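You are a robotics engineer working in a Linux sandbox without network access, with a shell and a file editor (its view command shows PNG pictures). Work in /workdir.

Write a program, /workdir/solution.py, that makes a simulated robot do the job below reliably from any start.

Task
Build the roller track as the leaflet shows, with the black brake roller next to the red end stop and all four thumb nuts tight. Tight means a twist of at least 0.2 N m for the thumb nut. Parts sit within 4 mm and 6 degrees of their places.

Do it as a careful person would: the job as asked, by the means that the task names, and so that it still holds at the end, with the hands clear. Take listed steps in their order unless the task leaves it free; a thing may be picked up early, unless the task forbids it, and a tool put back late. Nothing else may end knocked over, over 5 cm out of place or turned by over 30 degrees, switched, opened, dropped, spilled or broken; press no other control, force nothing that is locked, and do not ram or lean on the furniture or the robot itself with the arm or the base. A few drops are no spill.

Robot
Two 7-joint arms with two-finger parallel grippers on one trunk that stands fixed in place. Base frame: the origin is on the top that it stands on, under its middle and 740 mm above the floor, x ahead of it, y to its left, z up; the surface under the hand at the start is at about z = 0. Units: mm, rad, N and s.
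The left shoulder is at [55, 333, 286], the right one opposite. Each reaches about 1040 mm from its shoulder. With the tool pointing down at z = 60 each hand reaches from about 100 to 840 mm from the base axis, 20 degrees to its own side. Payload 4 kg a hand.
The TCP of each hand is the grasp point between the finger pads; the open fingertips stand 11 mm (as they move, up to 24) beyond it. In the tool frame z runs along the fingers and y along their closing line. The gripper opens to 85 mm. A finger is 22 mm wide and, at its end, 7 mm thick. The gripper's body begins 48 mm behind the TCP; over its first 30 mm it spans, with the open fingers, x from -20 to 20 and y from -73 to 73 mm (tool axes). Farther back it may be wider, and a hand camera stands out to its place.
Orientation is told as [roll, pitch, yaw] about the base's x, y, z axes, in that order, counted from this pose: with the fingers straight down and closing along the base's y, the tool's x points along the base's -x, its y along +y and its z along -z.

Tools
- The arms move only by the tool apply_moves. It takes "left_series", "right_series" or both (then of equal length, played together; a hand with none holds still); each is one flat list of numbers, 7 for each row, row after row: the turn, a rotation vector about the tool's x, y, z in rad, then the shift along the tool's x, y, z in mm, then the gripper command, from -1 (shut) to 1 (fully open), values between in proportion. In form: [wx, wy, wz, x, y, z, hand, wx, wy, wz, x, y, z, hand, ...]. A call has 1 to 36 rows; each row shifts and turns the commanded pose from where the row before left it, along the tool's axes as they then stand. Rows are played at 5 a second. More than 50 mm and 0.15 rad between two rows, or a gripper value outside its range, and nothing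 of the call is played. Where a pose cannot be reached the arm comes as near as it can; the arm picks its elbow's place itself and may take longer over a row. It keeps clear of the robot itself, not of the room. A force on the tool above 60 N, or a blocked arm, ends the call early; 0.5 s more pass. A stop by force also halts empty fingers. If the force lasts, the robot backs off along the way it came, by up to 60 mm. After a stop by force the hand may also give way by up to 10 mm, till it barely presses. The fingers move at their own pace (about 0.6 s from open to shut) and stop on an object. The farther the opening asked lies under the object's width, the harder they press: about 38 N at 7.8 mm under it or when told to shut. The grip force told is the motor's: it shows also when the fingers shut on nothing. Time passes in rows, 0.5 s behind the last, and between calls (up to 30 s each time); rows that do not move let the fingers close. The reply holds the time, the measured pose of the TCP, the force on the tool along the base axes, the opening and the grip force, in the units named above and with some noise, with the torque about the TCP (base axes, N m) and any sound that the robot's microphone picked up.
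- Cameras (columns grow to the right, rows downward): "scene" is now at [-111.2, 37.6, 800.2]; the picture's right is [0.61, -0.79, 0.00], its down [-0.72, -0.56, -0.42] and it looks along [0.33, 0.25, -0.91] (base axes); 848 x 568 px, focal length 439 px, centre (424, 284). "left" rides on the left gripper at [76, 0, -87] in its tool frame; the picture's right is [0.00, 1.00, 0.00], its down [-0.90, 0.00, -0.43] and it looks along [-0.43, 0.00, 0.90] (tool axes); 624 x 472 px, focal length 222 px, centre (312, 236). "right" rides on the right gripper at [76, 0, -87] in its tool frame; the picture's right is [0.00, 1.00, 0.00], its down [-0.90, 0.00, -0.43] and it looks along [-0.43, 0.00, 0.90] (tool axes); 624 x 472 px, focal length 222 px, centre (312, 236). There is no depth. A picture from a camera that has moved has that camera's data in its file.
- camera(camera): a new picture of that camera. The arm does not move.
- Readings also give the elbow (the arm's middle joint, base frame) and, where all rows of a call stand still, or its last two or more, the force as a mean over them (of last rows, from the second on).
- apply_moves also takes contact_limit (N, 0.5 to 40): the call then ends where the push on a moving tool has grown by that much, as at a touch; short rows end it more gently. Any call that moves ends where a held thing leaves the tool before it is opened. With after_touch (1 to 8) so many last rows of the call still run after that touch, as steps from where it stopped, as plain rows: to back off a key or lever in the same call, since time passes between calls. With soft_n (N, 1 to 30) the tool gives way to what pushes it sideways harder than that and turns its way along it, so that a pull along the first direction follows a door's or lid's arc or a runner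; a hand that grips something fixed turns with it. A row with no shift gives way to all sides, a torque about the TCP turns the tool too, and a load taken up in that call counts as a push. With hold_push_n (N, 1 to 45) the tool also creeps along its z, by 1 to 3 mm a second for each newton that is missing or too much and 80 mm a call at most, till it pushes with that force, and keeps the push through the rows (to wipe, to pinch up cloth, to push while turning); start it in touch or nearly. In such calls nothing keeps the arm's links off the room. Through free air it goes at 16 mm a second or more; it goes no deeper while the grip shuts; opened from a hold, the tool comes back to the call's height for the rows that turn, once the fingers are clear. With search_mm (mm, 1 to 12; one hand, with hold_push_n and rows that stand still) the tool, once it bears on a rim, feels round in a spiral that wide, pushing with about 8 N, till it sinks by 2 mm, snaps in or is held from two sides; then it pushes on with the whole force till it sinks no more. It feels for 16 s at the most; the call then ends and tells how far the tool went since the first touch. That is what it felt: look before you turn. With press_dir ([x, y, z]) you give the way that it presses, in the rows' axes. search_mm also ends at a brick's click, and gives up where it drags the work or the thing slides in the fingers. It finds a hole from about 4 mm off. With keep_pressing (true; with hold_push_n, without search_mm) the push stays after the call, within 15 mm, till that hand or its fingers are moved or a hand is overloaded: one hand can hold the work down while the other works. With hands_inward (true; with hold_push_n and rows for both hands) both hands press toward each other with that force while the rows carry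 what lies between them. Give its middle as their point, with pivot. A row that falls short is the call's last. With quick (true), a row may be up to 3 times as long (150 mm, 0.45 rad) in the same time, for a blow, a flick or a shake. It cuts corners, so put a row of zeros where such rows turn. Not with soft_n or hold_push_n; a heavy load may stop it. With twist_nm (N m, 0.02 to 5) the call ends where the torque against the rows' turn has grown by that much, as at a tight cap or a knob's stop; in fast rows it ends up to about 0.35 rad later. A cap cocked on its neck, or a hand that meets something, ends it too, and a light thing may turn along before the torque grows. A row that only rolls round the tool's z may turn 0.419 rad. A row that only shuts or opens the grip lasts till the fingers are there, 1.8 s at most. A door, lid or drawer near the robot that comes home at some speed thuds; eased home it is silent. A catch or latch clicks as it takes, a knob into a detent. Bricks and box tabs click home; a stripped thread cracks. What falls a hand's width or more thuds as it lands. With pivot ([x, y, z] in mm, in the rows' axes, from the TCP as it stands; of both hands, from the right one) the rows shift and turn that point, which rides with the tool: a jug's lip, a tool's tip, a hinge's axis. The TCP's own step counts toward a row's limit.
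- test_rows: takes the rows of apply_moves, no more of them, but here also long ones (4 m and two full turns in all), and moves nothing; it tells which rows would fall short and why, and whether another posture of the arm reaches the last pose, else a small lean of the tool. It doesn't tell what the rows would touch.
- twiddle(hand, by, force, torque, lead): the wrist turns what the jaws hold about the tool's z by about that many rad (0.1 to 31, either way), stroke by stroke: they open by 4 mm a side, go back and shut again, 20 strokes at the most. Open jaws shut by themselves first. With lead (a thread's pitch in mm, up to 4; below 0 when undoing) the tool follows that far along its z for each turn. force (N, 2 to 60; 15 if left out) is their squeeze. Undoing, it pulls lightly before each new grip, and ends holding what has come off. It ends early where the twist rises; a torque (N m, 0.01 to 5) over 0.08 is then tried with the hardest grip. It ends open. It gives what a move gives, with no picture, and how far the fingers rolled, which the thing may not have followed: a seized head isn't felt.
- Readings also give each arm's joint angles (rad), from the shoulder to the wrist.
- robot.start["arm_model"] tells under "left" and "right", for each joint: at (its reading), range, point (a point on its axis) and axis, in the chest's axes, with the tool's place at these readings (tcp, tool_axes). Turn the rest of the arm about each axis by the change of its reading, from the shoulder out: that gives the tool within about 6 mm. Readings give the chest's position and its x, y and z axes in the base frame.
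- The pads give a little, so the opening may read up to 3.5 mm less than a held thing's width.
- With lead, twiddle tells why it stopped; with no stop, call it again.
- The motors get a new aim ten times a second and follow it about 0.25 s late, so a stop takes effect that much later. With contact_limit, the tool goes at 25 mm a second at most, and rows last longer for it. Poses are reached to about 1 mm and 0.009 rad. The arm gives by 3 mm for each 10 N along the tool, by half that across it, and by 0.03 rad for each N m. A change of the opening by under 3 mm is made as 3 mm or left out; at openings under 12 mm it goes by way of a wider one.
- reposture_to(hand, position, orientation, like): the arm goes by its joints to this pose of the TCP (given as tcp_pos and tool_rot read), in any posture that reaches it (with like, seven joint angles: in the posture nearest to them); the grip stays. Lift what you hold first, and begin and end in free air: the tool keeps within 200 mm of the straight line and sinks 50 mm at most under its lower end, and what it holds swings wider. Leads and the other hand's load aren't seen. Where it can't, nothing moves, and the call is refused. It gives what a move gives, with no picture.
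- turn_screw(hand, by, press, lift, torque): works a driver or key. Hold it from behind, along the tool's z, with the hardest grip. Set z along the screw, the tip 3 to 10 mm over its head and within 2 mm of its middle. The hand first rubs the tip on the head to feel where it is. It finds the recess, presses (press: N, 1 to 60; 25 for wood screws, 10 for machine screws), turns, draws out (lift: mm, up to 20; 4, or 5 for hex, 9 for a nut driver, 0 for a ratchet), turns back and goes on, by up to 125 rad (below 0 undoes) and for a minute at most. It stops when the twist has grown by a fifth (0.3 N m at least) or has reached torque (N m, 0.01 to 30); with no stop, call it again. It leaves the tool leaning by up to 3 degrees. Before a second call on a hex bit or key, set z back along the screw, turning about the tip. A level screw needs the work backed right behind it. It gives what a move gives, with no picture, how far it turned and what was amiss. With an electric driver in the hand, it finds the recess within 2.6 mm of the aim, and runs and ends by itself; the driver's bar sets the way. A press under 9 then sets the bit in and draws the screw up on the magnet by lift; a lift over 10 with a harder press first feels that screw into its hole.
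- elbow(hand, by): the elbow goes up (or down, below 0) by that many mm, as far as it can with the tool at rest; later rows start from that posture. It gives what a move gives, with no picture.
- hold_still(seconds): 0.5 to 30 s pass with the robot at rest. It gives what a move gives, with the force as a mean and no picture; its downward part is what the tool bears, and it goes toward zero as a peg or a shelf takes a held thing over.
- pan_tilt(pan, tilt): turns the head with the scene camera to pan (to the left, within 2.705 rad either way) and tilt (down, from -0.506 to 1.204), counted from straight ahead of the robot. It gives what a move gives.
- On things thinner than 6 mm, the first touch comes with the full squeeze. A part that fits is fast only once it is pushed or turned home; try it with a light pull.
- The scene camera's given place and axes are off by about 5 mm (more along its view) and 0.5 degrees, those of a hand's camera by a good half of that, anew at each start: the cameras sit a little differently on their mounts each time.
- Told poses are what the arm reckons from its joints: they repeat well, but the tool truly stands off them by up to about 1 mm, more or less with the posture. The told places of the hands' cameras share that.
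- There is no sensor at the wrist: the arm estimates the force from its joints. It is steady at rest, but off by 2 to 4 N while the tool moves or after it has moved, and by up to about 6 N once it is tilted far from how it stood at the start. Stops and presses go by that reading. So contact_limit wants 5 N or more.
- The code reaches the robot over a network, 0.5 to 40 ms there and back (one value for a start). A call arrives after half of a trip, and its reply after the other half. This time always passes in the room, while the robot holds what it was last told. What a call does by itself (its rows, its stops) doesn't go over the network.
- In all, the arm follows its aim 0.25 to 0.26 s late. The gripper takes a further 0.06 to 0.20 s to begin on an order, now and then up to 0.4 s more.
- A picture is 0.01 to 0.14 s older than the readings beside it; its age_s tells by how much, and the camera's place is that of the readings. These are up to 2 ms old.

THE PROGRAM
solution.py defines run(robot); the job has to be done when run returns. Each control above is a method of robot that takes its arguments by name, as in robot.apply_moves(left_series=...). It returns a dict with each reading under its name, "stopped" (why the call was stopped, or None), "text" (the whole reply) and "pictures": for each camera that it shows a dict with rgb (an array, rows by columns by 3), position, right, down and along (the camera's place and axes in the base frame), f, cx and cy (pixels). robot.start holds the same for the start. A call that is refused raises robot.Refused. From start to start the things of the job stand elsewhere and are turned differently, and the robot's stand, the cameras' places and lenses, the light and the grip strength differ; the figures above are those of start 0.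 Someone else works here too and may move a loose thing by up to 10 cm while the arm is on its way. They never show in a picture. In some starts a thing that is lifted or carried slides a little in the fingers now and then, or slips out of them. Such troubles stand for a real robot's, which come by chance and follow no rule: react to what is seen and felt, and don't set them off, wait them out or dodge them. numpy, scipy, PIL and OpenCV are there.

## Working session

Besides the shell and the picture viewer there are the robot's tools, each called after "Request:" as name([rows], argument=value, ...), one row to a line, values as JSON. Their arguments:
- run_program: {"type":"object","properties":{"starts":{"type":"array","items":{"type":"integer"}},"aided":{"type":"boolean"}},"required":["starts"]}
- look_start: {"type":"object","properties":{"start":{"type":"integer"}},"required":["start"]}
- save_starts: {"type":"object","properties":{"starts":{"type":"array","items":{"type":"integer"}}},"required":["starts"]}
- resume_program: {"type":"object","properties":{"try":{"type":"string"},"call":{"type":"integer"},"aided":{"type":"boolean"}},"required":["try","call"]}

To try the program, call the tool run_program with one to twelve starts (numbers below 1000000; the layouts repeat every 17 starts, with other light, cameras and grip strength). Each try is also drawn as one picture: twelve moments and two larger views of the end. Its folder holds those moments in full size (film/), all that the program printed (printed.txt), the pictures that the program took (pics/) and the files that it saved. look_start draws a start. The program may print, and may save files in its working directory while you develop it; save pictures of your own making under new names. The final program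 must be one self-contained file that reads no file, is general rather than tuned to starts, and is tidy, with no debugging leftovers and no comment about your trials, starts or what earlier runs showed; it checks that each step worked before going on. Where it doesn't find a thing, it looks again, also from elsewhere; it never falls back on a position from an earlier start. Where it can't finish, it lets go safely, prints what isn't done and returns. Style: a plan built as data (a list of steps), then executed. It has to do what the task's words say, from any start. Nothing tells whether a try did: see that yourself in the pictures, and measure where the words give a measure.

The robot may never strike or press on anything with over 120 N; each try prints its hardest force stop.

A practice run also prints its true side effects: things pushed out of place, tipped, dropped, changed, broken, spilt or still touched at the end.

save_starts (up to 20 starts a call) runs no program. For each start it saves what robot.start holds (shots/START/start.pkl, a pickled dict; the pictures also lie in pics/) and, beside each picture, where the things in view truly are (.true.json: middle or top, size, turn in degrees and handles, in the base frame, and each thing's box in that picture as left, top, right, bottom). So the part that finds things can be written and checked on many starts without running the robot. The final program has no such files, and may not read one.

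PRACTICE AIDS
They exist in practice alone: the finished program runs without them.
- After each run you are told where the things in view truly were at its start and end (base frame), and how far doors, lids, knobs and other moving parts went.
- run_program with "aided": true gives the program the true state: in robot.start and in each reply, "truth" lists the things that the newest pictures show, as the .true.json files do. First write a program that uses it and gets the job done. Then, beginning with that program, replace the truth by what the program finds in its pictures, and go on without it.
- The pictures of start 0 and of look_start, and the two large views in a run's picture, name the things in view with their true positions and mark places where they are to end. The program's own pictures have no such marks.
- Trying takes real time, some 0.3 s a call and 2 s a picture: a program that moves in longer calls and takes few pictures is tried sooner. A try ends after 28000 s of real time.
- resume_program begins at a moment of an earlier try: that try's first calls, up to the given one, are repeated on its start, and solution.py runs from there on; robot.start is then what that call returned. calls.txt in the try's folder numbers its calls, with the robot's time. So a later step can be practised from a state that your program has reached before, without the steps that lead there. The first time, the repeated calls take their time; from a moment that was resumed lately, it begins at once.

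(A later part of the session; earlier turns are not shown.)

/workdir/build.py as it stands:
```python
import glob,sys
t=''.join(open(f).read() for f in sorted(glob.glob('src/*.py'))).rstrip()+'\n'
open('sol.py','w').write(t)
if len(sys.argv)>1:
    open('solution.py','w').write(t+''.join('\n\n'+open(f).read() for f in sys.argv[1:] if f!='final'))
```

```bash
cd /workdir && cat res.py _res.py; grep -n "^==" runs/053_start76/log.txt; grep -n "^==" runs/053_start77/log.txt | tail -9
```

```text
"""res.py RUN START K [exp.py]: solution.py that resumes at plan step K"""
import sys,pickle,base64,zlib,subprocess,numpy as np,glob
r,s,k=map(int,sys.argv[1:4]);run=f'runs/{r:03d}_start{s}'
S=pickle.load(open(f'{run}/s{k:02d}.pkl','rb'));S['room']['bare']=(S['room']['bare']*255).astype(np.uint8)
st=pickle.load(open(f'shots/{s%17}/start.pkl','rb'))
pic={}
for f in sorted(glob.glob(run+'/c[0-9]*.pkl'))[:12]:
    c=pickle.load(open(f,'rb'))
    if c['cam']!='scene': pic[c['cam']]=({a:c[a] for a in ('position','right','down','along','f','cx','cy')},c['st'][c['cam']+'_tcp_pos'])
S['pic']=pic;S['arm_model']=st['arm_model'];S['k']=k
def plain(x):
    if isinstance(x,np.ndarray): return ('ND',x.tobytes(),str(x.dtype),x.shape)
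    if isinstance(x,dict): return {a:plain(b) for a,b in x.items()}
    if isinstance(x,(list,tuple)): return [plain(b) for b in x]
    return x.item() if isinstance(x,np.generic) else x
blob=base64.b64encode(zlib.compress(pickle.dumps(plain(S)))).decode()
open('_res.py','w').write(f'''import base64,zlib
def _un(x):
    if isinstance(x,tuple): return np.frombuffer(x[1],x[2]).reshape(x[3]).copy()
    if isinstance(x,dict): return {{a:_un(b) for a,b in x.items()}}
    return [_un(b) for b in x] if isinstance(x,list) else x
_S=_un(_pk.loads(zlib.decompress(base64.b64decode("{blob}"))))
def _run(r):
    r.start=dict(r.start);r.start['arm_model']=_S['arm_model']
    if 'left_tcp_pos' not in r.start: r.start.update(r.hold_still(seconds=0.5))
    r.start['pictures']={{h:dict(p,rgb=np.zeros((472,624,3))) for h,(p,t) in _S['pic'].items()}}
    job=Job(r);r.job=job
    for a,d in zip(job.arms,_S['arms']):
        a.mount,a.parked,a.opening=d['mount'],d['parked'],d['opening'];a.first_view=View(r.start['pictures'][a.name],_S['pic'][a.name][1],85)
        if a.name==_S['arm']: job.arm=a
    job.frame=_S['frame'];job.room.__dict__.update(_S['room']);job.room.bare=job.room.bare.astype(np.float32)/255
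    job.fitted={{PLAN[i]:v for i,v in _S['fitted'].items()}}
    job.keep(job.arm.look());job.upset={{PLAN[_S['k']].part}}
    if 'experiment' in globals(): return experiment(job)
    for step in PLAN[_S['k']:]:
        if not job.carry_out(step): print('FAILED',step.text);break
''')
subprocess.run(['python3','build.py','dev.py','_res.py']+sys.argv[4:]);print('resume at call',S['call'])
import base64,zlib
def _un(x):
    if isinstance(x,tuple): return np.frombuffer(x[1],x[2]).reshape(x[3]).copy()
    if isinstance(x,dict): return {a:_un(b) for a,b in x.items()}
    return [_un(b) for b in x] if isinstance(x,list) else x
_S=_un(_pk.loads(zlib.decompress(base64.b64decode("eJztXQdAE0kX3vQEQu9NUHoTRCyIkiAiKioq9g5KUVFUUOy9i+3Eev5nvzv7Wc5yKrH33nsXLChIk5r9tySQnk2ymwT1u5Pszs7OvHnfTp95M4O6aggZQDA1yyuTljg2bmQCdEHu3CYrYsbdma8r/BNieTc97s7ng/kcQIDb/S+sXmiRxhW484T+hM+To/sO6P9fVy4gARBBPufNkOlA9yNbeJLPxVHAycpkJKakxqU3Dc6KpkZT52WlZ2VSx6amjsxChB2dmpaeluWVTI5od/0aBHZnbmMYW9MFMXfgCt2R3w3pp4Tu6K+buIQzormiMVKiKWiMGXEpKUg0M74LEsAHwZvbM5KyhW/6xTZiA6fmcQXuYUJ/wucLe5zoBACxUgoRJlSxIhQrhJGSEJeYkpCOShj6/mMGuTKf0+nYsKi+LzaLq9hrOlfgzhH6E3s+ehghElLj48YmwOK1drQjYwtIiPqtvL3oqr2iJdgyBBdkCvJDMqCRAOOWNjbQJZRIKyM7FuJuYGEM/TVqjHqmc01tAwNowjBEA2TaCy7MDM0MqYC5uzACwBywtSYqGZrBypiIUF1aejZkKPemfRi4sigWVkyqhTGNamLOZho5Mtl2nl0aeqGP6QxDE+SCRIG/CaP6qDO5mZFTYBBJEIbYL50luCEx3AwAIMBZ+BSgApZUopOjFgwIyo6u4b6NLQxFHCg0uX61isB6DN9ge4aPh5GBWxN3+wZhRk5dkia056JPIapFFWJsKijgvNhsAyMA5lEEJNEbKgMpDZ1Ev3Qr/MXXa3hH+gU7WYg4MJg6k0UUVs1MfKL6OrXgutVvm9inQ7eBTt5zt/w+c4TIJ0mpuWJTjdALCzrqyJDhCQGZZOgvlUA9+cy1h8BIb/8G1iK5gSGoQXUmEYqBHvXbTm0W3j2kWdLarLmZc5sF7n1/5MQSo1ofJjVXDIAt/nJtPpdMBtnCjgBh6xoacT3dXaG2UU37j4nqScX2IN6o37j/3L5NLV3trDxatm7ZPtbLbPLJl3mZIpzX8kyWpFb+B0sxof2EGVsKPs09nFysRNo8hsgVSVRxOmjl0Kd9uJxSr0FHTu+Uzo17+bmy22wAq5aIZOga+egqfp46/pr1Ag38/JzdnMkMYS1IQi/EMot2Wvck0Vhdu/eO7NxlbreWQ4ZGzWkZbFdvdyU4lyXjLZau66G6CMcGgQ28fBlmwhrSkCldOuKmVxLav5LzEGpl1d5RjAYN2TwZcAntt6W+mQWzzZGrI2QVy/KDq3uw09r361LPy82nqa2tcBDAgU5QG47CUEK6eGVLjrQPCLdxbdd4sBWFSTFKnhuhUbms9+UBtaEWI3N18fHwD/NwEVSXJLghzyRCRRQ2MpJGR8fTZEIkWnIw9MfNsT06UEYycTDTe9o0gYG3VqNz9wn2CowI8hAOV8G/bIVvqAsmBaAwATqFxJbXRjCriZhkALXQmFQTvRwrxB2GNlqO0NmnqUPjUF8fy5qcBJXB2F/Hnv9IVCpANaIwGXRzhpy37GrKd6i/wDCS6Uc/ho5whfb7E06+gUaNAxs0cqEJGaSgeiVjGvfF3psj01lkqiGLzSCZkUgyWRcr9knDZX56sr8EvYYeTmfV969HCfR0aO5mWpNt0TadMRb9qlAmUJksMlSIGFJJBmTZH5RYrXIeHhqWygOt6lxr3UzBM501U/ya21ICfN1C/B1r9GmFKNsIZ5GgN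jiJihQgVkY0qVYD3FsTdcytz5ahlPC6Vsd7KCgJdVgCNAu3NQxsGhDcwp0OkFER69HgAh7PiVzkeyKhlYEhYG5qZCw5DyJB8I1oQxnf3MI6VqFbK+BVp3O5zcKdrBuHNwnmOJsBRpawC83bCpZItYzui9EfiWZENzY2Mxfk6toxNrGSPC6KLmP07Y1oPtf/HpwcWvVBcN8QT4eg8MBgjp0d1ake7EL3gMhQtUWpsNyF0wk13shQfqZYspkGxqbmyACgn4mkBgyQv64RRtLKIX0WlUlaPn1QpnLQ9GLw3zagkUNAc8+g5vb1rewRnVMgQsxxVaEBlUqC00uh0OmWcJ/N2MSaDXg2TbGV6Z0yzgCgSeQTslG5G7x0QuYLUOCCmkkPW8qiIOvJt2ng2cjJz9clvKmbs3lNPUrFdWVWQISFJQsgU8gAhQUYGFIoFkYMQzunjWOjZdfRF8iApUR+IJnyPaG2ZSDUGERyC1ViEpCE1gZ1rZ2nK1AcfGwbeDl1DHV2tjIQOlrAoyS2eJVDztsnTR7dsUO3qJDAFgGRMc3CucH29t6TLw0XrNKqHXKHM6rFJ0Oq1JqtJpUOUDgdHRxNzA2NmExjOpNMZRkwLesbsm1d6DQaG+r5k8j6udBNH2FW39Te1zHaz8XZ1RFxgGpeGygjUbxq/Wi27IAVvWXftdP7jqydvGDbnxsunv1n0XwPO++M2YLiJF24SBVpDbYF60nHFlUJ5WducpeOPi3dbFzqNWxRz8bbo7E7d37LluExzYO5Qf6WNLoJFaCb2lga0ahQSWFLyPzBDwOWg6VbkH0HRy9PbkMkb5MAihGZRDZ0q/UjledZxgY+5qYOhkZsI2NbUyaV6W8i6aUGJMCpa5cu4V0H9HK0b9m+w8BkX1o9KEAXweDP9alOZsamcEE/BnJtV+QqHULrlwDguObGlZ07Lxzaunb2jIULJk6Ys27+/d07/li3ddXa/61cMXxAtyHtOe07940ICm0a4B0b7efoaGNjzDYyNKBTDQBDjT8BKpVGo1KpUJuCDEHsEUXPGxKyYGLtEODv1cU5KLi9M9pOMgGoZJYhVUFamG3aJSxI6JXafWD6uLg+PYfsuJMbHSxriQMEh0a9RyaMnZ4wfHhSbHS7AVNHtRcbpLpYubZ1q8hgqGLu6wfduiCzaahWTel+HrYWAD3AHmAOfsKv/PgJLM9//fjee/DpnbufnhaD/NKSqoIKsKLs45NHz7JP8k6f2njgvyM7t146unX2rHkTBnTuNaRHTENfm0aarnZlW9o72NvZ27LoZo72DpaWliZufi2aNWwc7OXt7+/iYovUK1pZhaXax0sTvYQyM/IfA2oPm1s4B7pz+nm2iZg8AW4ImQM+rhQKlUmHh1RIkP6hGhZ+myV4B7qkpB08WPrmTXHZrXv3rj28dooPguCDu7zaIRbke6EAhgBl+sUHj58Vf8n9/PBj4bfK9/AOldwYdJEM8oVZg3lnTuzb3jeyT8y8ltC9kZ0tjWFhwaT0Ijlnl97dvpF3LHHwsIG7QUlUgyBf5LbkW0H+17y3uZ8/vc75+uHVvTt3L/MOnThx+N+DazbvHE+GvyOyQAkMVDgkMWhnGvkjfEwR3MA1nAEJsLFu3XXQ0JHDhyXHx4S1HdhvQEzH2OixKfMXTJw4dez46TMThvZzhbw20c7cqK0pC/tANKSjCkRJfFRhlWA54iDQWyV0UwFWwZoEoZ9ysAy9BKHLSsiBj3qqgv5DUCHFgQBVSEDV8EUl/Fa1bG+l0INq+KdcJLT3sKCk/sZDj9xIsXdOiyhBnfnyAsECRPQKNBI+nBo+LJhQRCR0VNAyNIWIFmCpKmEf5aBQI2hAZYL774hX5OUq8L9mBuapnQijWQyDogLsjBkYG9jqa02LEMhKMoI7ERM+NNa1PBjBDb/YkyiSJfBw//yBkf422DoputYLFhQgksJ8w2liFvXWtUAYcRvdrUjTQmehsuTr8wMLBkX4Wir3O1/XesEEpC0Paw6pWCOqUnUtEEYMgcWlKZpAxQtQZJWF7+/tXxAX5m1NI5HJslclCP3WAexDOgskgIqkxGSZruXBiD+Q+jVQC5QLeKwueHn571kDQtys2EwGRR7rulUKZhha2wMAPCaE7Doin9C1PNiATFCxTbSxlK820m/PTm2a2KORjYkBTU6TTncKUQn7GFCXx4HEEPT12Qd0LRAmIBv7De3dZKueIM4hlD89vnxYW0+27HZ8jI60oTKA5UZskwYskuDbZepaHkzwhZsfNmHaWMElFfebo0uGRnoaUKRpf6gDTaiFtr8ZAP3DACvA1tIGnoWZrmuBsCAI7mYwtDKxJx05v+LDiRUJUb4WdCZNiVc9xXbzeoBTCNmCxHQnMeuK5PCgsZZ2VcmKnl9el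Ju9ckS7ph6OtkZkhV71EuUWpnSoh25kBNgjWiR30rVEGBCOzhfppGwX4PvnpyfWjO/etrGbjRE6YGOjTQ1ohpWevi5wBrcFTBlkFsPNtZuuJVKONoiSdVS216Dsw/2T/5vUI8zfxZINlfIbtZV6zVE+NDzS08Xd1sLKwtLK4XFMWLc0vvK3dAuO9tZrKJHk892jq9Njm3g7mRlqJeU4Yd3cYT37jOkQFtEmqGmX1t1bdApfp2uRlCFMa5RjqKSL7h/JGtejqRfxycYPr479kz4/e0bSxIzEmKSUxOZRMUG6FkkZWukT5zBenVg3jtgk44xs/h/Z98+MWbt04YhRU6dHdOzfKVLuzK1+oL++cQ4hn8D04o/sNy9uvHyxd9vaVYsXTp7TqWdS75Z/6lomxZihvZXWuk4qQSi79DrnUen7rGUr/9s8efqI+Lieoe3TdS2UYqwIBADTX5yrj4Li/Devi59szlr1ZN/0cQv6R0ZHtGika6EUovSUJbO1Vij/UTkHC889+f7l4l8bl52cM2PMoqHN49o0bszTtVAKMb9PM+1Q/qNyXloNfn74/vqxP+etTZs4vHfXgKC2wRy9boZ+z/fREuU/KufllZfBu2BV9v6V81LX9uvTiRvSqGGneF1LpRDB2qL8B+U89zu4C/qpfn/sxsqM0XFDhsZwW0R0GKtrsRQhRmuU/6Ccf0SXIJc9PPH+2tJpaanxfRZ2WTGkzxddyyUffC21335czovAd1e/VH3PefeKv7V8y6rCg+tXztg3sWeOruVSgJBfnGuI79+ef/9a+OjplefV1dffj6/oe3zWn70H61oqBeB3+MW5ZuCD/Oyd1Y8Ljr79+uW/IwcTtmwY83qPj14vgcV4xs4vzuUivwi8nVdW/YCfffrd57IPZ+Zlbc4YclbXUimClvYt6RPn/PKbR8+fufSU9+xRcc5FzcPLLczll1SC10suguf27Ir7sGLp0EXfNA61qPJt2bPi11fB95+qXhTjOicf+XNxXv1sy6CO7RuHhIY07xQe1crH2B+HMMEP8GbJW2DVu5er1/27eEVq310aB1r6+vbjs49un7v4/OrT0wWn9l/CsSMQ/RNxnn9nVocQ3/DGjRqFeXvXd0P2U3gu0jzcymLwQ9mjbF7Ru6+3Tpy/vGjsHs3DvHpt2729ty5c+LjvxZOc18dv5p3eeuiF5sEi+Gk4vz41yNnLvb6ztYONkwG1Zrkluw0OYX/8/qaKf+X5p5zNG/9YPGrKYc1DLDp+/uHFgsdXrt7679nXr1e3nNm3d93BxZuXXtc8aBCc9XNw/iyqa3iHQFc/D1NHM4aYqSlSX1wiKHtffPrp5bMTT8Qv+KzB9nMh3l689Pha7o2jd68eufvwVnbhgxO7Nx//nLZg6uoZmgcODvgpOF8+b2BYUIyvl2uwhbGNo5moXRFaAS4xfH9SlXflzH8Xtj/BIbBPJ3gn3zy+du3GmxtPjz75VJVz78rli/eXrNs3fcM8HILP1pq1PxyEVRdFc8cMTfMNDPfydKtnx3bxtGFRa00NheITR0lh+Yc3T95V4RBU7v7c7Odg0f0Pzwse513NzXn3+krJu3vX5j1YNH7pJhz2+FzQmkFazWVVG1lzZ/8zZlzLmA4B7h3qedu6uZha1+6ItS7VoWQycelezoXSyqqi198LH3y59+Fm8b5Xx0/sP/vv9mUrtl7FIfzzP0M+r1q/47dhaSnt2jf3a9mxgZNtI2fjWmOedBzaXPjiJf9hEb+gig9WXD/7/skN/t+H9+1ds/Ovhfs2H76JR/g7HX8CzqFG3H+LM5b1m9WicUB0qJWTk6evba0d9gk6lUwa/PuPy6v5UJ+/MO/cky+HHr07ef7AmgV3Zi9dMw2Xdjt4WDuL4XTNObhnypblE8c0j2jbu0NQsxbO9s6OnnTB9p0kVcJ53mcJUSIKUXH+Ef97VTVY8fnVwxsXD1YWnrp59MXGBRnTFh3CJwLez1C2Qyjff2j6soyBcaPat+vdunNra3sHZ19btJ+eqEIwlVRgOeHzpJVlfHjypur5q5zXp45f+3f/noN/bF53bAVea6j3aG3zEk4Cqwv+yVMrpo6YlxIfPahzz7ZNGgfZ20e5wzZAzTdI+53oLme58hon6nrC10NUQ4SXvgI/fCi8fvbo47wNm7Iyz09bvGl1JU7h79LagTE4Caw+tq/dPXnspOSBaRN6d2sbFtbK097ZhQbQ/POkfLINAEc5geRs04ZBBNj4YVXurUunH3/69PcL3pqNmQsWzvyKV+gbtEW57jkHD+54snbO73ETew3t2zW6Ywc/L1tzGtlyQJmkv/9MAY9JuhBQBBDr34q/v352JOfvbTtW/zdz5vJ3uIW96ifivPDAqu1bZ51Omdule/eBvfv08Ai0A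Jie0kU7WHSN8IYaBjx/+/z+o9wde1Yv+Wtl+ipcemkoVv9EnIPla+f8t+sIL2309G79kvuHeHg1YDddoa9L176U5l17cPhx1vxFJybMmr4Jx5C3ae2QCByFVhuVl89umn7j0NjExE7dencLcm/j3veWrmWSjeKqkoLn90/e2XX6xL5D25ZvwTPs+dqiXC84h3Bz8eibayemZkR0Gzxg9LaLh0t0LZBsfHyXV/Co8s2rN4fWbJ42dyauYS/62TgvW7Ny5qPMJeMGJM7fd+MDXt0f/FF4v/L73Wr+u2Nbx2btxlfMKz/JmIwIeKeO7dy1Y8PKU89Afbb9Ug0W8StA8Pbpj2dwDnmjtijXH85h2/ZVX/XcGASCiuoy8MMz3IM9+jNy/pPjtFbOYvnFuT7hb21R/otzvcHuX5z/dHimjSMafnGuV3jLVs7WL85/LLzS2lmKuk7pLwhxVVuU/+Jcb/BTjsn85Hj1qw33YwOYI+VUWv8X5z8yUgHgf5JuVw3VJtH3F+f6D1jzRyXcTqu97pWq4p5WnSRZVfQ+i8OuUj0CqnqJlbrqt9sds388zkf51I2TWrEiH1W9xEGu/6idzy3sfzjOq9wG7dS1DDgD1b34qZ7bjNTlXFXoKNEq4UW5riXAGd9lKb/A4BfnPzCEtl1fijo+/6nWvf50ECpf7Mi626oRZyH/zHJl+PvY5Uc5RbpK/E8KofLpoo5nrVVnj87yVIPzJq27DEqZumzjvpNXHrzIzf+ucXqQEMpKUWseatv0+OcNJm9X68xZzWKo0f5vIo731KnPWcq9yAHV1Lkhp+vA1Bkrth46c/PJu7zi8mp1F59Wzp41Y9rMWXOmI3czp6oVyLZ4bHY668753KJIqlF8UxHXTxbYCaPgNu9KIpGpFr6t+4xZuOnYnY+VatB+zmnQM1sAIBsYkklroGzOoKmnleqV2Day1E3ORVR+udb1vYkqXDl6mACOjuZU9TO6CCh0Q3Pbeu4NQ9rHT8SWBD5UgpdVgg/mjRhYD/r+QlIEIUFPVLMWoTrU41zXDVcRba+vdb2pCktWgA0b6FkPD8LFwIgBy+FF/HAVLaeHvG7LH4vHDR83+7fFE3rvbmJnzhbdN78aLDMzt2vaoWu/uLSl2/85f+b4qdP4Ku99nc/nIp/fZRvs1Hg3IPkCgTDlJJytU0Q2MHVuEj1o7Lx1C0bGhraQNtOHnvfIYKIrs8U6DyTLhhGjK9dtOnT54fuP36uqK4vyX148IOwgVIO4bFbJAKJwCEXrEFETK7fGlYfRPhy8xWko2TKQoIOzqWQG28LBs0mbUD97CvBBVO6tCZ4ZXEDhMnybCS/BKhFq+VUVUC1Q/PHFvTvf3n8rxkF5qXWS84u1Khoh4vzKXTkhSLYKBqytgB4UBiE2BNlUkglAY1HoBgYsqKIW3aCFpV/hSPg5Rwvlck51AGgugCo7oapvHwTBr9rYKlfTVosUc76Dsa9GsQC4TVVo42sE0b47Fv/20/HU1MuZJ6VM+YfI5RyVIFfOU5mY12fGcrUkUxUC9TSQcD6DkQY7qpW5CVLC1yfe0pRIlxnTej07PAzrCpEHBUjeLKk9c8Wcf1YpipDxf6slmqpARGNJOX/FkM+h4twQCCI1ioiwpTbXhm2xO7Xydcfi37YHjooKgEPsJeHIUJLPX+MoAG54CEsmw5otTzHnFgCFChhFWNCNAcCIacUmUwEtkP62Vr4nWPxbROCoqQg4RAMJR3Mh58YqTjjIi4WOwQ9ROC3X5gCSOAbQwsM21JLkbAldujBZsG8DJ9WSrTp21Mr3Hxb/lnictiAEUrJ0kHAEAI7wQjXIjOK7VDhUHBOgFKkKJW4Aj62T4d6ZlRWDifp1CFA13SrjQa18e7H4t++Co0bikSDF3fj4cQ6g4wXivoZvxzEBSjFJrrRmbRuaG0J0e1kDQOsAm2BSAoNGYxiZ2sp9AzfULlAqwuQfV85HwSFKNHVfi3Ouwh4/EBkWEkLgAoIVkv40n2bEjhxFAptaQiU8q6EpxS4mpL2LmaGzFUAnqDoXM0F6WyhdRSNML9u2x1EjaGkm7nYAl3yOulTLDAfHBCjFE9nr22FXewZg2RAA3Ns1tgoyNDRy86pvYUwlaEujkxjnT4XSuWB7m2GjKIkqIgMJUtztotqcvwDfI+/xa15Fpvolm6YkHBOgFFdl2vhlAHR4jDXAszVEB4tk1cy+fu8GPYKbjVJ/B4QikCQawydR2T5iy+UQXHHUCGo9TdzthNqcXzi0YH7LqMiYWjt8Mf7tM8elSHjDUX7lkGNngmUEAJDG7QC6c3uneu5WANCmOeRG1s7OZVS0O9hfCAQAushgZgn4XH2N7BIRQQiXGs5VJl2VFGsJj2VJYAG0AYysmgABSLMdarnNAZrBa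6Kp8HSqFoBstvlbtZZDzVHEZciZ7sfQmz9dO6qqETQXiLs1reUcG+seih7ChaVgpopEDiJJR0cwSmQsf3AmA/awVFSA5AA14kjWznTAWJDDVdykph7ugODznqq+JDTDjrS7gYHINbyP44H8xMsEOiIgvr4OSnWzmhusAs2GcgzWk080YFB1vBAfhyPDmdmd7dod4prZoR6DTgbMSAaBFOEEKr32XDLcID2y9ZnfVo5fR05MfzmPCgUpQj/iDOT6ICC2KAgT0CpF3I2sOuchASAcyj345OmYv0WGkKfk5z16vE3Ct/oEqoHrsnYgMTgkQ8DTMgTiA2rieQYBcF+KCTW1IHra4X2wAwsiyUh8etxBotlA6Z665sjLJ52ikrL2PZx8zU5WMIKRrOKW6O0q+AapuFQ+uAZ5v0DSSYpz85n7dipIVnWr7HXwSMu/AMCEfmq3C4kFIu6oJVyVKtuhatTBBR53oDCBQFovJlTIW0L525TK1drRLYrxVjKToECSky+cMoYnKw8hRdIrVVVSG5oQfECac5FLMQg/13LPo0irciu6XqG2HQTKelMd6tTGNfEsxUZGR0gMCs0JAGybAfBxsiQGUvpSAgCt2SdQgIUXv3WQdqWQ0JwpWAGyLhNq0vHNkWtV63OUjveiLh8BJZxfXlIjiX0D4VWJ0Etr6Kd2CRrsWP1GQn516VML10QzL7emBKIhi9gt7SG26T7QNZkDu5K1ZihUHpxeguXPZXTiaOBEeDozV3CbDJ4GwX/Q670qaoSPvCXmdAlQwjlYUrPcaHkPEbFQL3GgyJIV2I3/NBcQhyYUqowTYmU7GeIYytqUYKTxDpfzUNsdoEO1OpkKPXIEIOoJ2NSoQq//txzBcIZEyw8E4VWPwi157eCkCdqdkssflAJ567GoyxxAGef8pcLLFfNEcxHiY0StMOiLVbot2++KxmweBYtGRecQ4IVvJBNkORQtAGAYWgEG5u5EnMxFkxhtl4/0nn+9j930tt36l8cn3B0v+kQwdin8eOBTk74IrlU+iQ55S2zOYzvkECD+XIJzcKXwMilFJFOgHuAdNrWfKLJKv1oiZeoTqAbE6nNvxIiUIZKH7BEpoZacLVyde/j4Qx4HYaOGKNigBSTYBfkRK+HRXSz5wtt/4LsT6PVCVVWCvLWx9hYE4Z6jEs7XCC8HbZKSOxwUzdfIAv4yCS/qE6gGRNebhUDsIkzD1XYolOHh33DAQND+aEVlIW06nGEFl4XOEYNmZi5asnx8bKD8iUrBJweOQX7yRR8J9l0KqnDBdmu02lqhqkqQt2pOzksH0LW3SjgfLLxMOyA1gDAG8lk7UYG8WCnhRV361MJBmdpthv4wAKgrbOwHzzT5c9sBgI9cOtQGDTB05wxMX3XgbkFJSWnp9eWx8jfKJo3dd7zbxoufQPDi9A4258WeifEB3EBu0BbnflVVgrw1SHjXA0BdlHBeM4cyeaOzpNzxoFjZDkNy/lxN9tTDDdFhNUMG3QL9II1QGVkuFvZwz9LOTS4RGoFhZOkQPHT9lYrKiir+/f8lNnW0MFJUtycdfPbgk0DyPaIPmGJ8AAuQG3RBz22Z6VYA5K3FwrtAbJzXVHtXTg2RlBo+Nal2WwDyok7r84vi21IgqmkI3XBONwecSM1aAGhznhCYujQK77fgn4eV7y7vX50R21Dh3sfafQN/gOARkCcmt/CRJXIr4Bm5Vq9/XmM/io6N867Cy99W9JUUHP5+xNrtWMv25b2X/Q7mqyq/MlwfIRozXLOiHySc++EpdJInYAwREaSICw1g7ta0XfLSgy8qHh1YMaJzc2exThuJQjVk0sgSpSK8zCTaaxsAzpatNGQBnZBnOsmxucoG38bBIUwR3gGYOC9qIrwc5B4luKrhlQOKtuGQF0slFCFTEHRo14UxZ9X7AhyZ/1fm3KgBTDoyV24oYwYERxhauzbsOGH7I35ZSUHekRmdreh0tiHbyNjG3tHZu9eMfWdXJQQ7WQk7P6Zbnu6/8PTw77+BfBCoFp/hE0mT+P60T6DqgFJuIrzGxDm/c40gMvaChYJSnFdJeJEpRljtc6otMG9MyStcDou6KDaGLhhmQ2pUQrkWgkQmk21aDFmw4+TtD9XlRV8/vbx36cSF+++/5X9+/ezRjSvZf8xO7hCIfpfR4q+KLIIm2QXjXACGCuZiQYRzeGcL4AnWusAQuQSAXf7SaaulGd7G7FjrDgMT51IWXEh2FhOmV75V244Kiv/J5oLsXM8aYGmHdzKTZWQbMfZ/N+69+lha+i3/48PsncsnD+kQ7G4jNuS3UuytxyIKoVh110wLMvBSeAHxsQWORCHnkTLSVXvKeHtQKp+/kvAsUwY5rVlz487z94KFMl/Bgj/Fg2uLTlOakoIxbFfFE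RQzZ/8WvUYt2L56buqANg1tZM3RnxWZQjXZLGrKkGLdV20FKAXEx1A4Ehmc8x8IJWgAKIIXKMV5sYQXWTFfUBiot0n4zOkgNgNI4lgvZr49EEDacUwSmw04AVL9TA1g46vchom1b1hsa3+ZfMNoeeSZzcJLptPvWg3j3RN7QnPvpkbSsQEiBy1jJTnPBcHCuZIyypEdlJxL5WPh/HelGgMAtkn00nXgV+ErmM5VPSweRCjQFiKdApXpKpmZUY4ZufuUeSEZO/o083UyUVyh0OEupAQMGqlnM0oJ2sJMXAOAr0gkkpzPuQbe6ChDQIkpqEfwH+il1jUuSBiSezVkxT9UicJq4W438LcbIP/1KCjDRt1Ulq4PYu82QfpKRCyNmN9FqRcS28rFx9lSjWk7I+5f+LAsAZiJw8LGmCTn459+2ymrApQYYiiDCwmou1j7eYBwdvwq8Zas6OUtApODnmcWm8oNSxTi87iWdDqFDrjBYuO8kH1BL+V+mMbW9axN1DBdwm5FDOcwKICNbM45/5ZswDAWfRoe7wBF91QjYbyW8CYj5u+qWl/27sCSF5YYJNpwJGL2LABAWJJSL2S2tbNPfRs1JDBtNQoviqVQD4hCSXaucUIjrbfhymxZw4ZQKdlN5JYHpwdqY9d+HqKBSDiKQ0UtMBwN5YclikPi70FftYoxYYT93WUKn1NoDLadZxNOoAvW1cEiMIuahg/BMhWfgY6NO0tw0XzEkbXSJlCRXD1axOEW/OcjCPaucUHC+CbxnoyYFTfbpdFAMDFmpyxJa6RepaBzmXhX6izFvQAyhcqycvFr4mmnTj7nDMeLYikIh+GkOLdeej9L1opsEDn7YnLRWRG3m6ITaWUigdSMOsiIWc7QiTxQ/QUbhpUasjugWsCEgUSmMMydPANd1SnbaaaD8CFYBiA67iOROIs4wegQuyxaRn0Ogi+gL7hA9T1OTyVjnqja+zaOgqm7Y8qS9FlV0QgCmcpg27gGNPWyV+v8VhmGP1s5aUZ2LdC+tLPwVrhyA4YwfrBwtNAxTzARxi8HQYj6g40O1RidLvjAP39y1GAr2waAO1fK0J5ErHxXlTRgZSTs4yo1l95VjeqTAFAYbHO7Bn5NQnwd1TorZJxUwtzxm5NG+zbOwltBlMVghehcai76A4rP4lVMay16+zmePzShdVwwRKej1Ai9ZLSOkh4Ugd6spjJWWp8/VUfD+INqYG7r4tmwSTMvO7WW1cJrHr+KJKsSHlL6IC/RKgLt2zgLb4Vxmn8W5fw6kH1Oau7jjPjtM/DL3CadaCTZ63wl3pVcAa8YDM+awfmZytKzQecr1hHQDM3tnFy9/PxcLNWyMzlCPFXoxvUr2GlViAFIFC6Cu8TaWJ22C6/Ah6emZWxTOt9VunCnIcVcTgaW9KySAli1PL6VFbMoNqkUMmEg0xgsQ2NTc1MDmlpzee3EU4Uq4BJGTpUBbVX2E97WfpRU4V6/xiC/+NpDRWEIcfbuKBNr2fNlEj5lb9CSB5GcolSGTiqFrLcQswlYKWgSHMdCAgagoY0XdSotg4rT0BA2UPChKfxQ1muyDLrmFd/tPz9DdhokvEpaosAMpen5DbP5Dr3GMNE0jRE44lW2o6FlS7hWfeGX3bnfD3CBH8p6rRqUuSqrfJTsJNyV8DdYXV0oTc8xS3WD1iskiqcKHcLCl3PZzwqZDvBDVYw0F0xHwlNmHCxQlfSLGORhKBXghko9Ar2F1Fzqe8jxugpEKAIahZyllO+RlRzXVAkPXRelzFfZUPVOuFS+3f4+ngsjdAdCzSSjUch7igxwKJ2zlg4Qm9dnUhOcygZUlC+WOyLfDmRdwkaVdK4aBCPlBMagDPwF07GrQnlwmMyp6j8WEKlyNAoiY8CGZxcVKwGrnFmNiaRCa0gmUNUCTRMYgwqYrvSoDOVh/BalLIy6AHI8gWoW7HUlMAYV8EyQ4ubyVNFQeRhLtWClWTnobGMDDUyQsZ2aKU+p2liBxNGIwBhUwoF+SXSWYHseR3qhzjLFb8O4qMO+GonCtvVq3r77wOTh3UNcNLBgYelP5IF3fZA40giMQUVItMy/i63WwfB+hq44J9EMLOq37J229H/rVy+fNqCFs0acdyZEuSjQGvQ8gTHggcfobDyWU+BmzMGDQDVgVL9JhwGpM1f9uWXphIGt/RwMNdgnZR8ygEBtonG8V+6xrmAq7pY8McLIJYjTPrbfkGF9wz003T/hHD5MeUrVBhoHgRFoG7MIP09HDqhMJsvQws7B0ZKlsS0q59YpBKoIjYPACLSNi39rqnA9gEdnjGdpqwU0DgIj0DYO/wCcUwKTNhGoIjQSAiPQNv74AcbhaB025RCnIdQU6I/E+dJY3fIlDpqBIYtKIZNozNr1XeYyFsjFB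otsuWgw+BjuZnZEIFhmTmAM2sY0b6J5xAKmia2Ld1BIWPeBSWNnTBnRs0u3ztwAzwZezVo2d8/JcvXwsKcDBsiYE4Vq4hF5FPyc/3odr/LImpt35m3MrVTZSpAqEIhIZBRaRkddrJMhCW1BsW0b+AaHtm43IH3xlmO3ckGw6PPHTzlfv3y+c+XKw5yXT25fuPoSrKwuKheRWBvnhosClZTIgT5t43yy9qimGNk4uDjXs7O2dg0Ibh3TJ374hNlZ24/dlViHzhf70TlQ2Xco91hnMCNUa5SnjR03YfqCZSvXb9+7a8/B7CuPPuBi+YpgCCayNuhaDhzReaVionDEq68g+L0g71Pet3LlcukNBEZdvulaDhyRMVJrnOs6qephUl0WXjZmmykm6qfn/G5dFl42bLW3X03XSVUPr+qy8LJhLN9a+i/OYWzUofDlX6A/T25WgW/P/3ng2/Fdf1y9tm6d5rvwWqi2s/3n43yQNoWvuJG0eMDqXRmc6EmzYxz8A8IDAKpbfQZAd4BXuSNnZNAdNI/mar1fnCuCDe7Cl4N3y6s/FOfffLz1wsTEjDVTOyvWmwTccRCBAHZlAwdZdQB1hS/9DFZ8KnhbtffSsedrls1t2z2yuyfQjMJAlzDJX6nSUKk9Hc3T9Fjm4aNEQHNZdQFU9unKPRaPnDZ4pBcnLMKGZUE3cbCl0dVbgsRQYnTBUPM0nVZskhhHaC6rbrCGgUn2GFL9hfgMairZQqh5is4H4CInBoB8ZAhdbBydLzWqri/D7CrDE9jm2NNf1inTqoLSVeFjzUW96YKDlJhQVvwpJycnr/jrm9c5hWDFh3ef874Wfvr88XNh9ZfcT6Vg2ddSPp9fXFhQVFGa90XzlGkZ7sBoA1ff1gAOi8f9myl6ioOsBJ2iJY1FK5bOmZGRPiZj2rSpE0aPnz1r2qRp85cvmD19yqx5s2ZPnLR4zdqlS9ZtWDp75sJlGHZj6BtgC+O9w8hkPDaDNVdA+hJQY9oLVLJnoAnsWQDN3M7WlGpmY2ttaWxmYWFvbcAwsbU3BYxtbC3MLe3t7c2gNoqlGWASOmTk2LGDExPHjkmIT5mUFt9/zMg+vXp3GThxj8onZ2kLrWBDPp6BgAMeunKTX0fgYOb0hhceMqoMbDsYxH2xLW1CR6t84q22YICY64+dLScpKoIt96h5juaiFgzER0gtgEwm+yZtwnT8hA4Ab/YMA4CZXJxSK+98cD+NJT1TdyiH4RX/Pw0PmiIM8Eka8ISVS098ksqR495CY0n3/CknaP1Ew7h1ONBDCKIEA+JAd+XHE2ACVfaYjq/Gku7djI+AWoJf/Boc6CEENaPmhsAifBI7WKarv8aSXlTxoBcdw7t/Jg70EAL4mEehCYCx+KS2tyxHssaSXgrBRzxiIDUu7BYzhdDF7BpghYiYjBSN913Kh8aSXtA7zpkBQ1yprnCrlTZg9qsZe8TGsL16zlNmP1FXuC2WisXEKUhjSe83UR6J6mBRAHe1bHJDOLHkwdtvL6wAgHLQo2PUSN5J0Ye+feaX4sAPETgkmRCidvZrvEK8QOHQrgYgq5nkfr0S28SvuTYE8N7IWB4XHeaS9HuH2qde3Sa9xoMgAjAZH70pR4nGoqp40osKYAar8xYrIT2+RbPLDm0XAYle1PYLG5B7Dq996tUlo1h5mnQCrXWAcJCVOOHIajVk+izp3Xek9YDBgKsfACRNa2r6p8iWOq+uRFoX0Ahj5CcJA7Db86XgIKuHRrLijiZDp+50InUOBHyakQCgKdXrD9Gdsx4d03FIMhGYjmXmXP5mAmPMa85pmsvKH481Mm0gtH2XVC4A9PUBSJGdAXM7igVPVJcUv64T9LSvNl/DlAdh9qn5qpLyOA2FVQhj6aXUJANTE1nnjAIkCp0ZuMAYyt2pDZyA0Ca9O7oBBrPFlutRfLtNwIEfIqAp50qOABfBC41lrWqjobCKIW5alO3o2SjU25olq01PIpNMJyADmG0am7ViewU1cgZMloj3+Cg+Mfpatis+DhYDMJ8HrfkSonLlB5PjBFv/9p1aB9VTUHGFo/l/z+CmHp5GdmZsn0ESE4oMr06jceCHCGjMOWY81ljWSrmT83iD26FTqKsZhraKie/fi5Z7e7L7x0g+Yfh2lT4xUT8gfdgwUVDtTAiZIHbzEqX2+NNmrhZY6yxa5M5Uz4nSpm4YPp2ItP6nCTZiSFaNLjTaGLpfY1kfEWzM2xD6H62+VRqYs5okS4l094hBetpux8I5PvhXY1krid2v5go3TtQZm5F5bCrTndtP86FHQrBTQ0UpRY1RXM3L9jyCjQJSAEu1Tr2VCUYDzmAc+CECe+QKjffmsKsay1rWCmeRiATTrVVPHPghAvuVCo+XdYdeGstaTGz/HMroJ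GwVuXG00h2ZgIFHBA7LuwnBgRoh1ZpaUgEjlAujDNowOmCu3IufLV25SUqjRv2m6amBsUPqnzkgc1RSPuZoLiyxh+qho0skqhJvQEQI0Ep5vW8c0DFFTw2NXdKaYZ5Omgs7lFgJkeYmma3M2xiKpdLvAgrMu+0wPd24+gC/lqoStNVcWKIXvrpA/+jGSut02R4kCkxj/2h9HXt9h6H+wgeac57jQ7CIeK4ANfGL7KSne5fe2+CYToXoo7GspcbakhUHsG2Mw/R0DeQnrdlo6aaxrE9dtCUrPtBXo9rlGpaX2M+e6qixrPnKztPWM8ThwA8R4Gtqo8UCayXYRWNZvxCywJ04dNbT+ry6qbY00E9zYf20JSs+0HzkkSDI2zuMOzQ/D7g6Q1uy4oPJONBDCLTGOVVzWdO1JSs+IPJ0e42Ag+0gjIOwmssarbms+EF5qsP1dR+L1EIu1SFzi5/0mK7Go8+5WrMJiA+8PyhPk06g3lpSNY46q6+5rPFqyUoISPD4kJL9rI00TzEx6KVWklWbmem+i3eC91JjUUtlGjPQCQyHwrIoOUSgtZ7Oq4GE7g1BgdfYRFUk8bJig+s/RzDYyA3XV85nEq+hoziJ+t6feFkxgVMFnsfgDYcRCWKwlXAN4XfgV1viZcWENSA4GIM3fV3rDO4iWkEA8A4nUb9rbe+SEmSCR7GMOEfilG7cka1qglU3uoqXsevydipHTRBcME0t6eu8GnhHxeQqXTokDbyKuG96NSYjDmqIBWdcWmfnXv2aG3JGRgHOXeN9NV8xQBDyVEycPHuu8sHCTVQ9szMhisOQfGVwO/0z9K+kGPr3FQT1dF4NrCZcHSZ4ifoVu4EDbSOrOB8S8F0hHyzOhS4KoaJNXw38QqhQKW1qjL/h1pT5fkR7BymqAK9WPo0bDR2SMJzLiezGjYzu02PAlNFJM0bN3IKnScCq97dfgOCnJ2/4YM4H6KPSKLAylRKIdTW8gYh1IbyGZB6FqtGWIBjNt9x59RzCvYdPX755+eb1m7fv3r198+LF69evP6uY0StKPxZ8+1QsWB9dXfLt3dOvJe8F1cMZc5eQZnb1B0X6tx7cvVtAw9dXrz24lH3winqa/Ey4Xjo+PHnuxZWrp7ZPf7BjUDfHTj37xLbp1L9Xmw5tW4RY+7YsECQS/qNoQXj5bu2di4wR5BnfUYmlz2RSBbxDR/avWnl4R9azMweuXjrxv5UL5lw6/dfBjH+v7Nx4krf9CG+OxIS3l2/DkEAH9/qB38shVED/VxSXlBSXfC8tKS37XlJaXFj4ragI+lNYVFxS9K2oGEIRdFdaUlRaWlz8+RyG9flqoaYHa+PJ9GxsZ88GKH6yFtPHP7uyO2vD3jOHVkycd/b8tt823br+91/HHj46t3vPjfzCx0cOPLr/Csy//eJ4LEGCqg1W/b4Xcm/uWH94dtfRSxeNn7jp+O5JC7f8NmXymAHhzbltBvfq0GPhlIHxY9KSuvWZOmbwvJSIxj7tEweNHNi1e9e+3QePGD534cSkxKHtO7UdzGnePtq/X0NnJ26Eq2N9566Jbdv6enC86I4dW3NSpac+hSvsHVoEN4/s2YrTpRs3tlvr7mkDesVnjO4zINzf26NViyBvZ5+W7boHN4pp36pdVCs/V48+XZsMjg+L9G4sUlyra/dUI5ABmqWtJQDYWhrTAZalpTEAMFzq0UlWzvXcXXv0GxTtH9ald/qw9upvsiIOJBNTEtlGuGGRhGXmybK+ixGFgWQIUwAwsrW0MGOg2c4C+jEyZ1OEhNKgqszMhIYlT5Jqh4jITX2FV8KAWFAGlLt8lKV6R4xQkBlsSyjhJLa1g7P+1eX6CROuiqcp6WNe+gWVwNLaAaO/oC+gqboJQGubVH+BKJAxG+xDYaC1RbB1AHStWaPDFyyJPfQUjygbgMI2kVfNW2hDqDoCOzLuJnW0AaQFX9sus2vOWXImrVXa4OQ4jmyDKCqajviBYVgP6uk4OhN2agVRIIlTSE5a3XvL42091/11bvpw2VsT9S+Ftlj6aAR0Nxoge7SpeJwRrlWQJGqkCRt6Tbt1rnvi3qP9kgg2tYYbWJjO6GbgPppE1sn4lOYgiZ8d7czt2GDggxeJncZP6TYhtK50xemYyh4yvuYIKKMtlXvST4ipy2i0vwe1y/XHKVy7qLjhjnWFc4xNDHxzul5O2qoBWltIfyybkUE2gFV4Y/2rueWAivHjrCvf8C9gAAUgY7Jt9Yt0FD9CGUUDyE6Y5nuJmhSuY9CzeTK1YGxMN8bUeP81cIyAakzgobdaAtnbxMDqR/h4CQXShEUaaY6drHQrCg4gmZEpBhjO7iOrf/DpDwXrts4qvqGfo68kEgVTThdW6Sy0eMNomvsHg4mBJzaPDMEJE3pYi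KIN8kAlvmSBirWjJx9OKzUNQfugd8W0tYrpqpvFcBgBUcdQgz5nU40531hXBqlrQTbwi1Q6LEkS1QxVX8tDNehT77RjMYzQOAQtQLyXCtHpYhmoJOkuZm4ibxAgk9ZAknOtNhgqLijUDSSzKYlFilRi69FMX7O2+qBjXHn8g0FQPxtSgXoY23E/EGg0gIRfc9SwjlXqLCZAodf9kRkVQaPgsQCkueC3LtmNh0FytEONmckBEzBQcaVkHQCZRcGhOjer7fLUsVZOcDALcJBZzsEJodoBVD3sk4tDvJjCkn8xjNspft9fyDITibGOtXi8AtgkE5mryqCEBLlJdcv1cHqKKka6BYaiVtN8mSQs1uGhKop+twbJUomlWtEpZJZsNZEBA+kRG73P9XR4zS7djNA2Sl1a6E+S4pzixKLJmWeksSS2PSg/EVJvYNTSVvHHqXFpXCd65nJgb20ku6RjeHkAJFPRxX61X4a+ZXapETWatwWxlZBNYB2zIi0KKoUluz4yaNKQxPKQvX5cjcF3HPvDMgKX6luwlVay0vWcSqhXV05/ka0IKEdYiSkAKfjoVvZUQxFdimYlddRFoRHY6ZPDsMIZc82KdyYJIGE/VUp3oMg+FZHMsLFhiPIIacOYYmbm6NK8NkMzNJ4610UnVsHySDZbRvNGJZD1sA8jBQO2oayPm2zmxJbohJm7AsZ0G2+fGqWQ3aTf0y8o2ExPkkUuiUVRd2LNsE4tHjWRmVth0yTi2dABprhujTQoqMClFkdomDI/o7o09Eaxkj0ERRVfJ0QKcqUrKrh00G4nazLyQaWKc8Qkk1ga8A7baqgrI9JQU5UkuyFOl1gL4WhuU2OEQsYXjXtFhmFdnibLNUkGbLYoSSQviqU+L/zBEWx7RYWSaOXGZFvXcC6n/44rHJTHgY0jOYYBja1MjUQLp3ZOmEL7AeDg5i5R74lW7xKFXY1FAjMNczWWT0bDFnQt5DTUaSZWjk4mtQnRrBey6pAgQ2Rl0sYNG5XePKuTBalTMWleVnrWuEx64rD09IShWVOzvKLJXsnkiBkTOq+cUQnmc7rs7nL8z2WDOJ0fxeS/zmvHAyumTZ1vksb9mOTaEXLn7T7/zqEK8vfauavZsKb/hs0jJ41oNDGZWzJ/WIN3ee04X0OmOF78vijsybS9Q0HIX79V+0c/CGvJVSxtAScrk5GYkhqX3jQ4K5oaTYXFjKYgks27NWknHwpp66z0mLsnw3msW+GZUU278E4O3vZlnWUaN2hqmdO9k+GcvREx++EY51aO6hsMTAubNz9j/UfXeO6Kd6djIf+cBQOMZxv8tz37/Hzfcji8kyFdWtP/UU8yKiKZz/gWTUqgkH7bMu7B1xmJnEvD/Kf08OjHM5jmnj0THMs1SbzZ9suMRN4M417WZZC/pUva3DD+cCus+d1zKcdu9uJ2ehK8o69HPw7fbuTcLVM3h8VWvqlXDfkDvrUd/nKJepLREMlu9Wt/rQIKKb6EsXvt8DgOY9SWvJwzkbyFm1+c62aexmV98M9fMzyOl/did2uY9Ydh1Ecdoy6Gpc3+Nu/Ki7bcv0q+DSw4E8nJTp37btaLw9ltcn5fCOvWITisIthDPcnoiGTg6H8iS6GQzPx3t9x6MpkT8+eNnK9vQngPQkm+46HvbPvHv49tOZnMuwL8lgr7swtY6jCYczksiVG9ftFmi1Ovt6UFG78N4ThFdf7PanJ2dsetTg9gydYueXm9ZLl6kjEQyQbvu1aYCoUUWnjGYGfsNE7s2J2Ht/8+i2Pjc+pjDqSzc60OOV6MncaL3XBl9gXIn+tfz4c4XCjN/jPqcuipXm1P3d447sW632fx1m97GzHiDYP3OPPrqB2Qv9kDnDevOhyhlmRMRLIe7Z4PWrYshefUrz+3CAoxZ1fJrpn3DHkXe29dMbhzBvfeq+PbCsF83qqhxlnbIH95k7xuNCK153XiLjX3T+7KbbHoSeS/5Pa8IFvj6fGpBpzNo/LjYZ195p+yKmvVUS3JWIhk/KnHI8+/b89ZyPDpDYfIKe7d/COpIuz12jFFb/eM5Ib3u9QTcuc9edI95DTkb32D6/QuuRaccODAhMhjXbmvA5884b+34HyhD4qhmldk5/zWng+HQ926ftGtMLUkG5dJiRs7MiuTmpKQmA79QDdpWQOyvKCiLpM2MnXcqPQsRHTblkG5Dp268WhtWp7840Mej27357MlY57y/sp8kdzAOZbboP9/4/IgUcwrbpPInxJ5C1OmOI3IH855OaWNe7OJJ3itg7t/72E5hpe7zvTgSOi9HNqmrSs/5HFKtj5r5ryr5yk1RM+kj44bOwIqlhdmMlJHJ4waNiopK9oWSs+wkajMANk9sePhWM4ksuNoKHvzHqXMP5dlPZizfh2EH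SO5YUMz7neuyucBB4p/LzjRjZc0fCbl1JE/OIkIfLnnk1Z/cz3yB+9oFL9k2ODBvCuhRV4dIf+NYRzsp5a6Ib0mt0Gks8m76zXuRCzv3XKzc2bv8njH9t/vs3/OU15QwgX3TMdYrk/PktPlkEbP9k67aho/mLf78G0gPacnJ5Nj4Hdlyd+8i913PTwXF8d78OzU523QeyvObW8IhcMJCnWIfGLfQx2NJrdfkNwhukdyNCLg5PiMVYf65/OO3GnlCo68zBO+arflStjrtmO5QneBv5rZy+4Hxyeb/G+uHAEK0HA2paulvoRM6pC4lJSs6F2ZlNHDhmQhn+nYYUnJ6cKPljk6NW1Y+rDUUcg3YHv9GoR347jI77VALsLd1pFc0cApc+GvSRAM8hZ4YHLhP10+8kb4lq55vvItzz/C8fObph140m9Rh6ZmCKJitvq9x8Zdr3lbIg8XVd/L4XC3vcw23vCUIyOquJRU6GNF3jrIHrN78dNbvCtnW+8Z9uI+J3T0jQV3XuTJiIqUmBXFHXEQSUEmecgE6C5tBqIr6G4idDcSvRsHaQJ6hLaoo7ixgwUX8c9gFVxPSBBkdlRhyYMQMZA88TiDi377yejv+GRpPSUPRfzv3vNo0PiYaTwxUgG4/STpfxji32eHxa02j/J4savrLx03ZjJn9qkrmyMPy1BO8ijEP894Q+Mth54KND+cI3xf2n9ajVKS02s0kjxOUh22Ai0kT0G0EMXthz5OSBiXyYJKvUEjU4cmpCAfFKoe+Ioch6gpivPCxPzMpCFpUZx7s6wvWDX4K4pTeL2HU/KFlVGc8nKvV5cf343i3Q2JsNl9riCKU9ov7jitIi/qFKVJn4O3psxNgL6tuFFJCXBQcGinmKltVngvWB7FFVwkIK6kNRcq76Q9iOIKLhLk++Vsfnms+e/doORQw/IHXmKnK/B7CuhpZ9auelMUV3Ahxy8k5ehUqOkrlJLbGRCoLH0TenFqMAv+StYjAXBjEJ03hh7noRoVfgLo40F2iF9I88lCzZciHxX6OClFQMOYloKLCY9E3h43WvDSxNXIS1Hc8TNEHk+KEMQ9tVwQy7iBIoFPihY+LhMEk3Ct5tuPmzAsTZhGoci1F7wCkURwnn1PqF705L8oTt6CG6NbVE4XTyPndkUEv/+K21G8M9wjM4JHXojifB1EL81qi9LBe5u0qZw1Ano7d29Oo7JNy6M4d9YFZht98Ubfzu24FvYdxXnf6vH0+MN7o3jnc9bf82u5EX37/bLz1JmpAORvu9mGV+O+R/E6TeW1m371N/TtAehNFKdF0zefHSP8ayVPyKSnpQwbmoCkciGKhExK+pDRWah2OgtUWqM8tFRsnJDJSk9NTRkUNyGhRkPCUKM4PQTi8gaIiiF05dT4E8ijVMpxwhIXLoSWIb4/Grq5jD56C8plTpUrF/7rEsWZQ45u/KTsZRSnpHv0/n0trKJ4CeMXXrE9mRjF+f5xbQfjcMMoLrlwxjc/zz8Tklfod/5KXi+Zs07JyVk5KEGn0p/Jyln916G0nRrbTvB1D6Og/CGPh8xGP/5To4SZZKLo47EXBIH3EmbQCaKPMwTF46mgGYLAM2aKiJYxWRB4UKLgIxpujWa8hOStcjMVRzRT8XKW+78ychgTxcn5p3DyAf558eTxrhlnv9zGyYniXc1NWRyxamYU7+uoNUtiXoYK3u7ruJvZyBN6G8lTDaN4ySvTTwyfViF4/GBz3LvvidBFO+sC+pJjUZyDS4s6DbeuJ3jcp0NxwaNI6O1cyr4jH02jeNz4Tne+7ahCH/sIvtKaz7VG8oTk3SK5KXmvHGV1+RPVRvI/UvlHGLYwEvRD85GIKIrXQtZjnoz8My6TNCIr2mBcw/8DBNHWag=="))))
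def _run(r):
    r.start=dict(r.start);r.start['arm_model']=_S['arm_model']
    if 'left_tcp_pos' not in r.start: r.start.update(r.hold_still(seconds=0.5))
    r.start['pictures']={h:dict(p,rgb=np.zeros((472,624,3))) for h,(p,t) in _S['pic'].items()}
    job=Job(r);r.job=job
    for a,d in zip(job.arms,_S['arms']):
        a.mount,a.parked,a.opening=d['mount'],d['parked'],d['opening'];a.first_view=View(r.start['pictures'][a.name],_S['pic'][a.name][1],85)
        if a.name==_S['arm']: job.arm=a
    job.frame=_S['frame'];job.room.__dict__.update(_S['room']);job.room.bare=job.room.bare.astype(np.float32)/255
    job.fitted={PLAN[i]:v for i,v in _S['fitted'].items()}
    job.keep(job.arm.look());job.upset={PLAN[_S['k']].part}
    if 'experiment' in globals(): return experiment(job)
    for step in PLAN[_S['k']:]:
        if not job.carry_out(step): print('FAILED',step.text);break
1:== 0 find the frame call 0 t=0 cpu=0
3:== 1 measure the frame call 0 t=0 cpu=1
23:== 2 fit track roller 1 call 18 t=36.0 cpu=4
50:== 3 fit track roller 2 call 34 t=58.0 cpu=5
75:== 4 fit track roller 3 call 49 t=73.4 cpu=6
104:== 5 fit track roller 4 call 67 t=94.4 cpu=7
132:== 6 fit the brake roller call 84 t=114.5 cpu=8
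160:== 7 fit the end stop call 101 t=133.8 cpu=9
193:== 8 fit guide rail 1 call 119 t=151.6 cpu=10
246:== 9 fit guide rail 2 call 161 t=199.2 cpu=12
286:== 10 fit thumb nut 1 call 192 t=237.1 cpu=18
312:== 11 tighten thumb nut 1 call 210 t=255.9 cpu=19
392:== 12 fit thumb nut 2 call 271 t=440.1 cpu=20
418:== 13 tighten thumb nut 2 call 287 t=459.5 cpu=20
476:== 14 fit thumb nut 3 call 331 t=569.3 cpu=20
502:== 15 tighten thumb nut 3 call 348 t=585.9 cpu=21
601:== 16 fit thumb nut 4 call 423 t=724.8 cpu=21
626:== 17 tighten thumb nut 4 call 439 t=740.5 cpu=22
726:== 18 check the track call 515 t=876.4 cpu=22
263:== 10 fit thumb nut 1 call 170 t=223.0 cpu=14
289:== 11 tighten thumb nut 1 call 188 t=243.4 cpu=15
352:== 12 fit thumb nut 2 call 237 t=372.1 cpu=15
386:== 13 tighten thumb nut 2 call 256 t=394.6 cpu=16
480:== 14 fit thumb nut 3 call 328 t=536.3 cpu=16
509:== 15 tighten thumb nut 3 call 347 t=558.4 cpu=17
609:== 16 fit thumb nut 4 call 423 t=698.3 cpu=17
649:== 17 tighten thumb nut 4 call 446 t=724.7 cpu=19
753:== 18 check the track call 525 t=866.6 cpu=19
```

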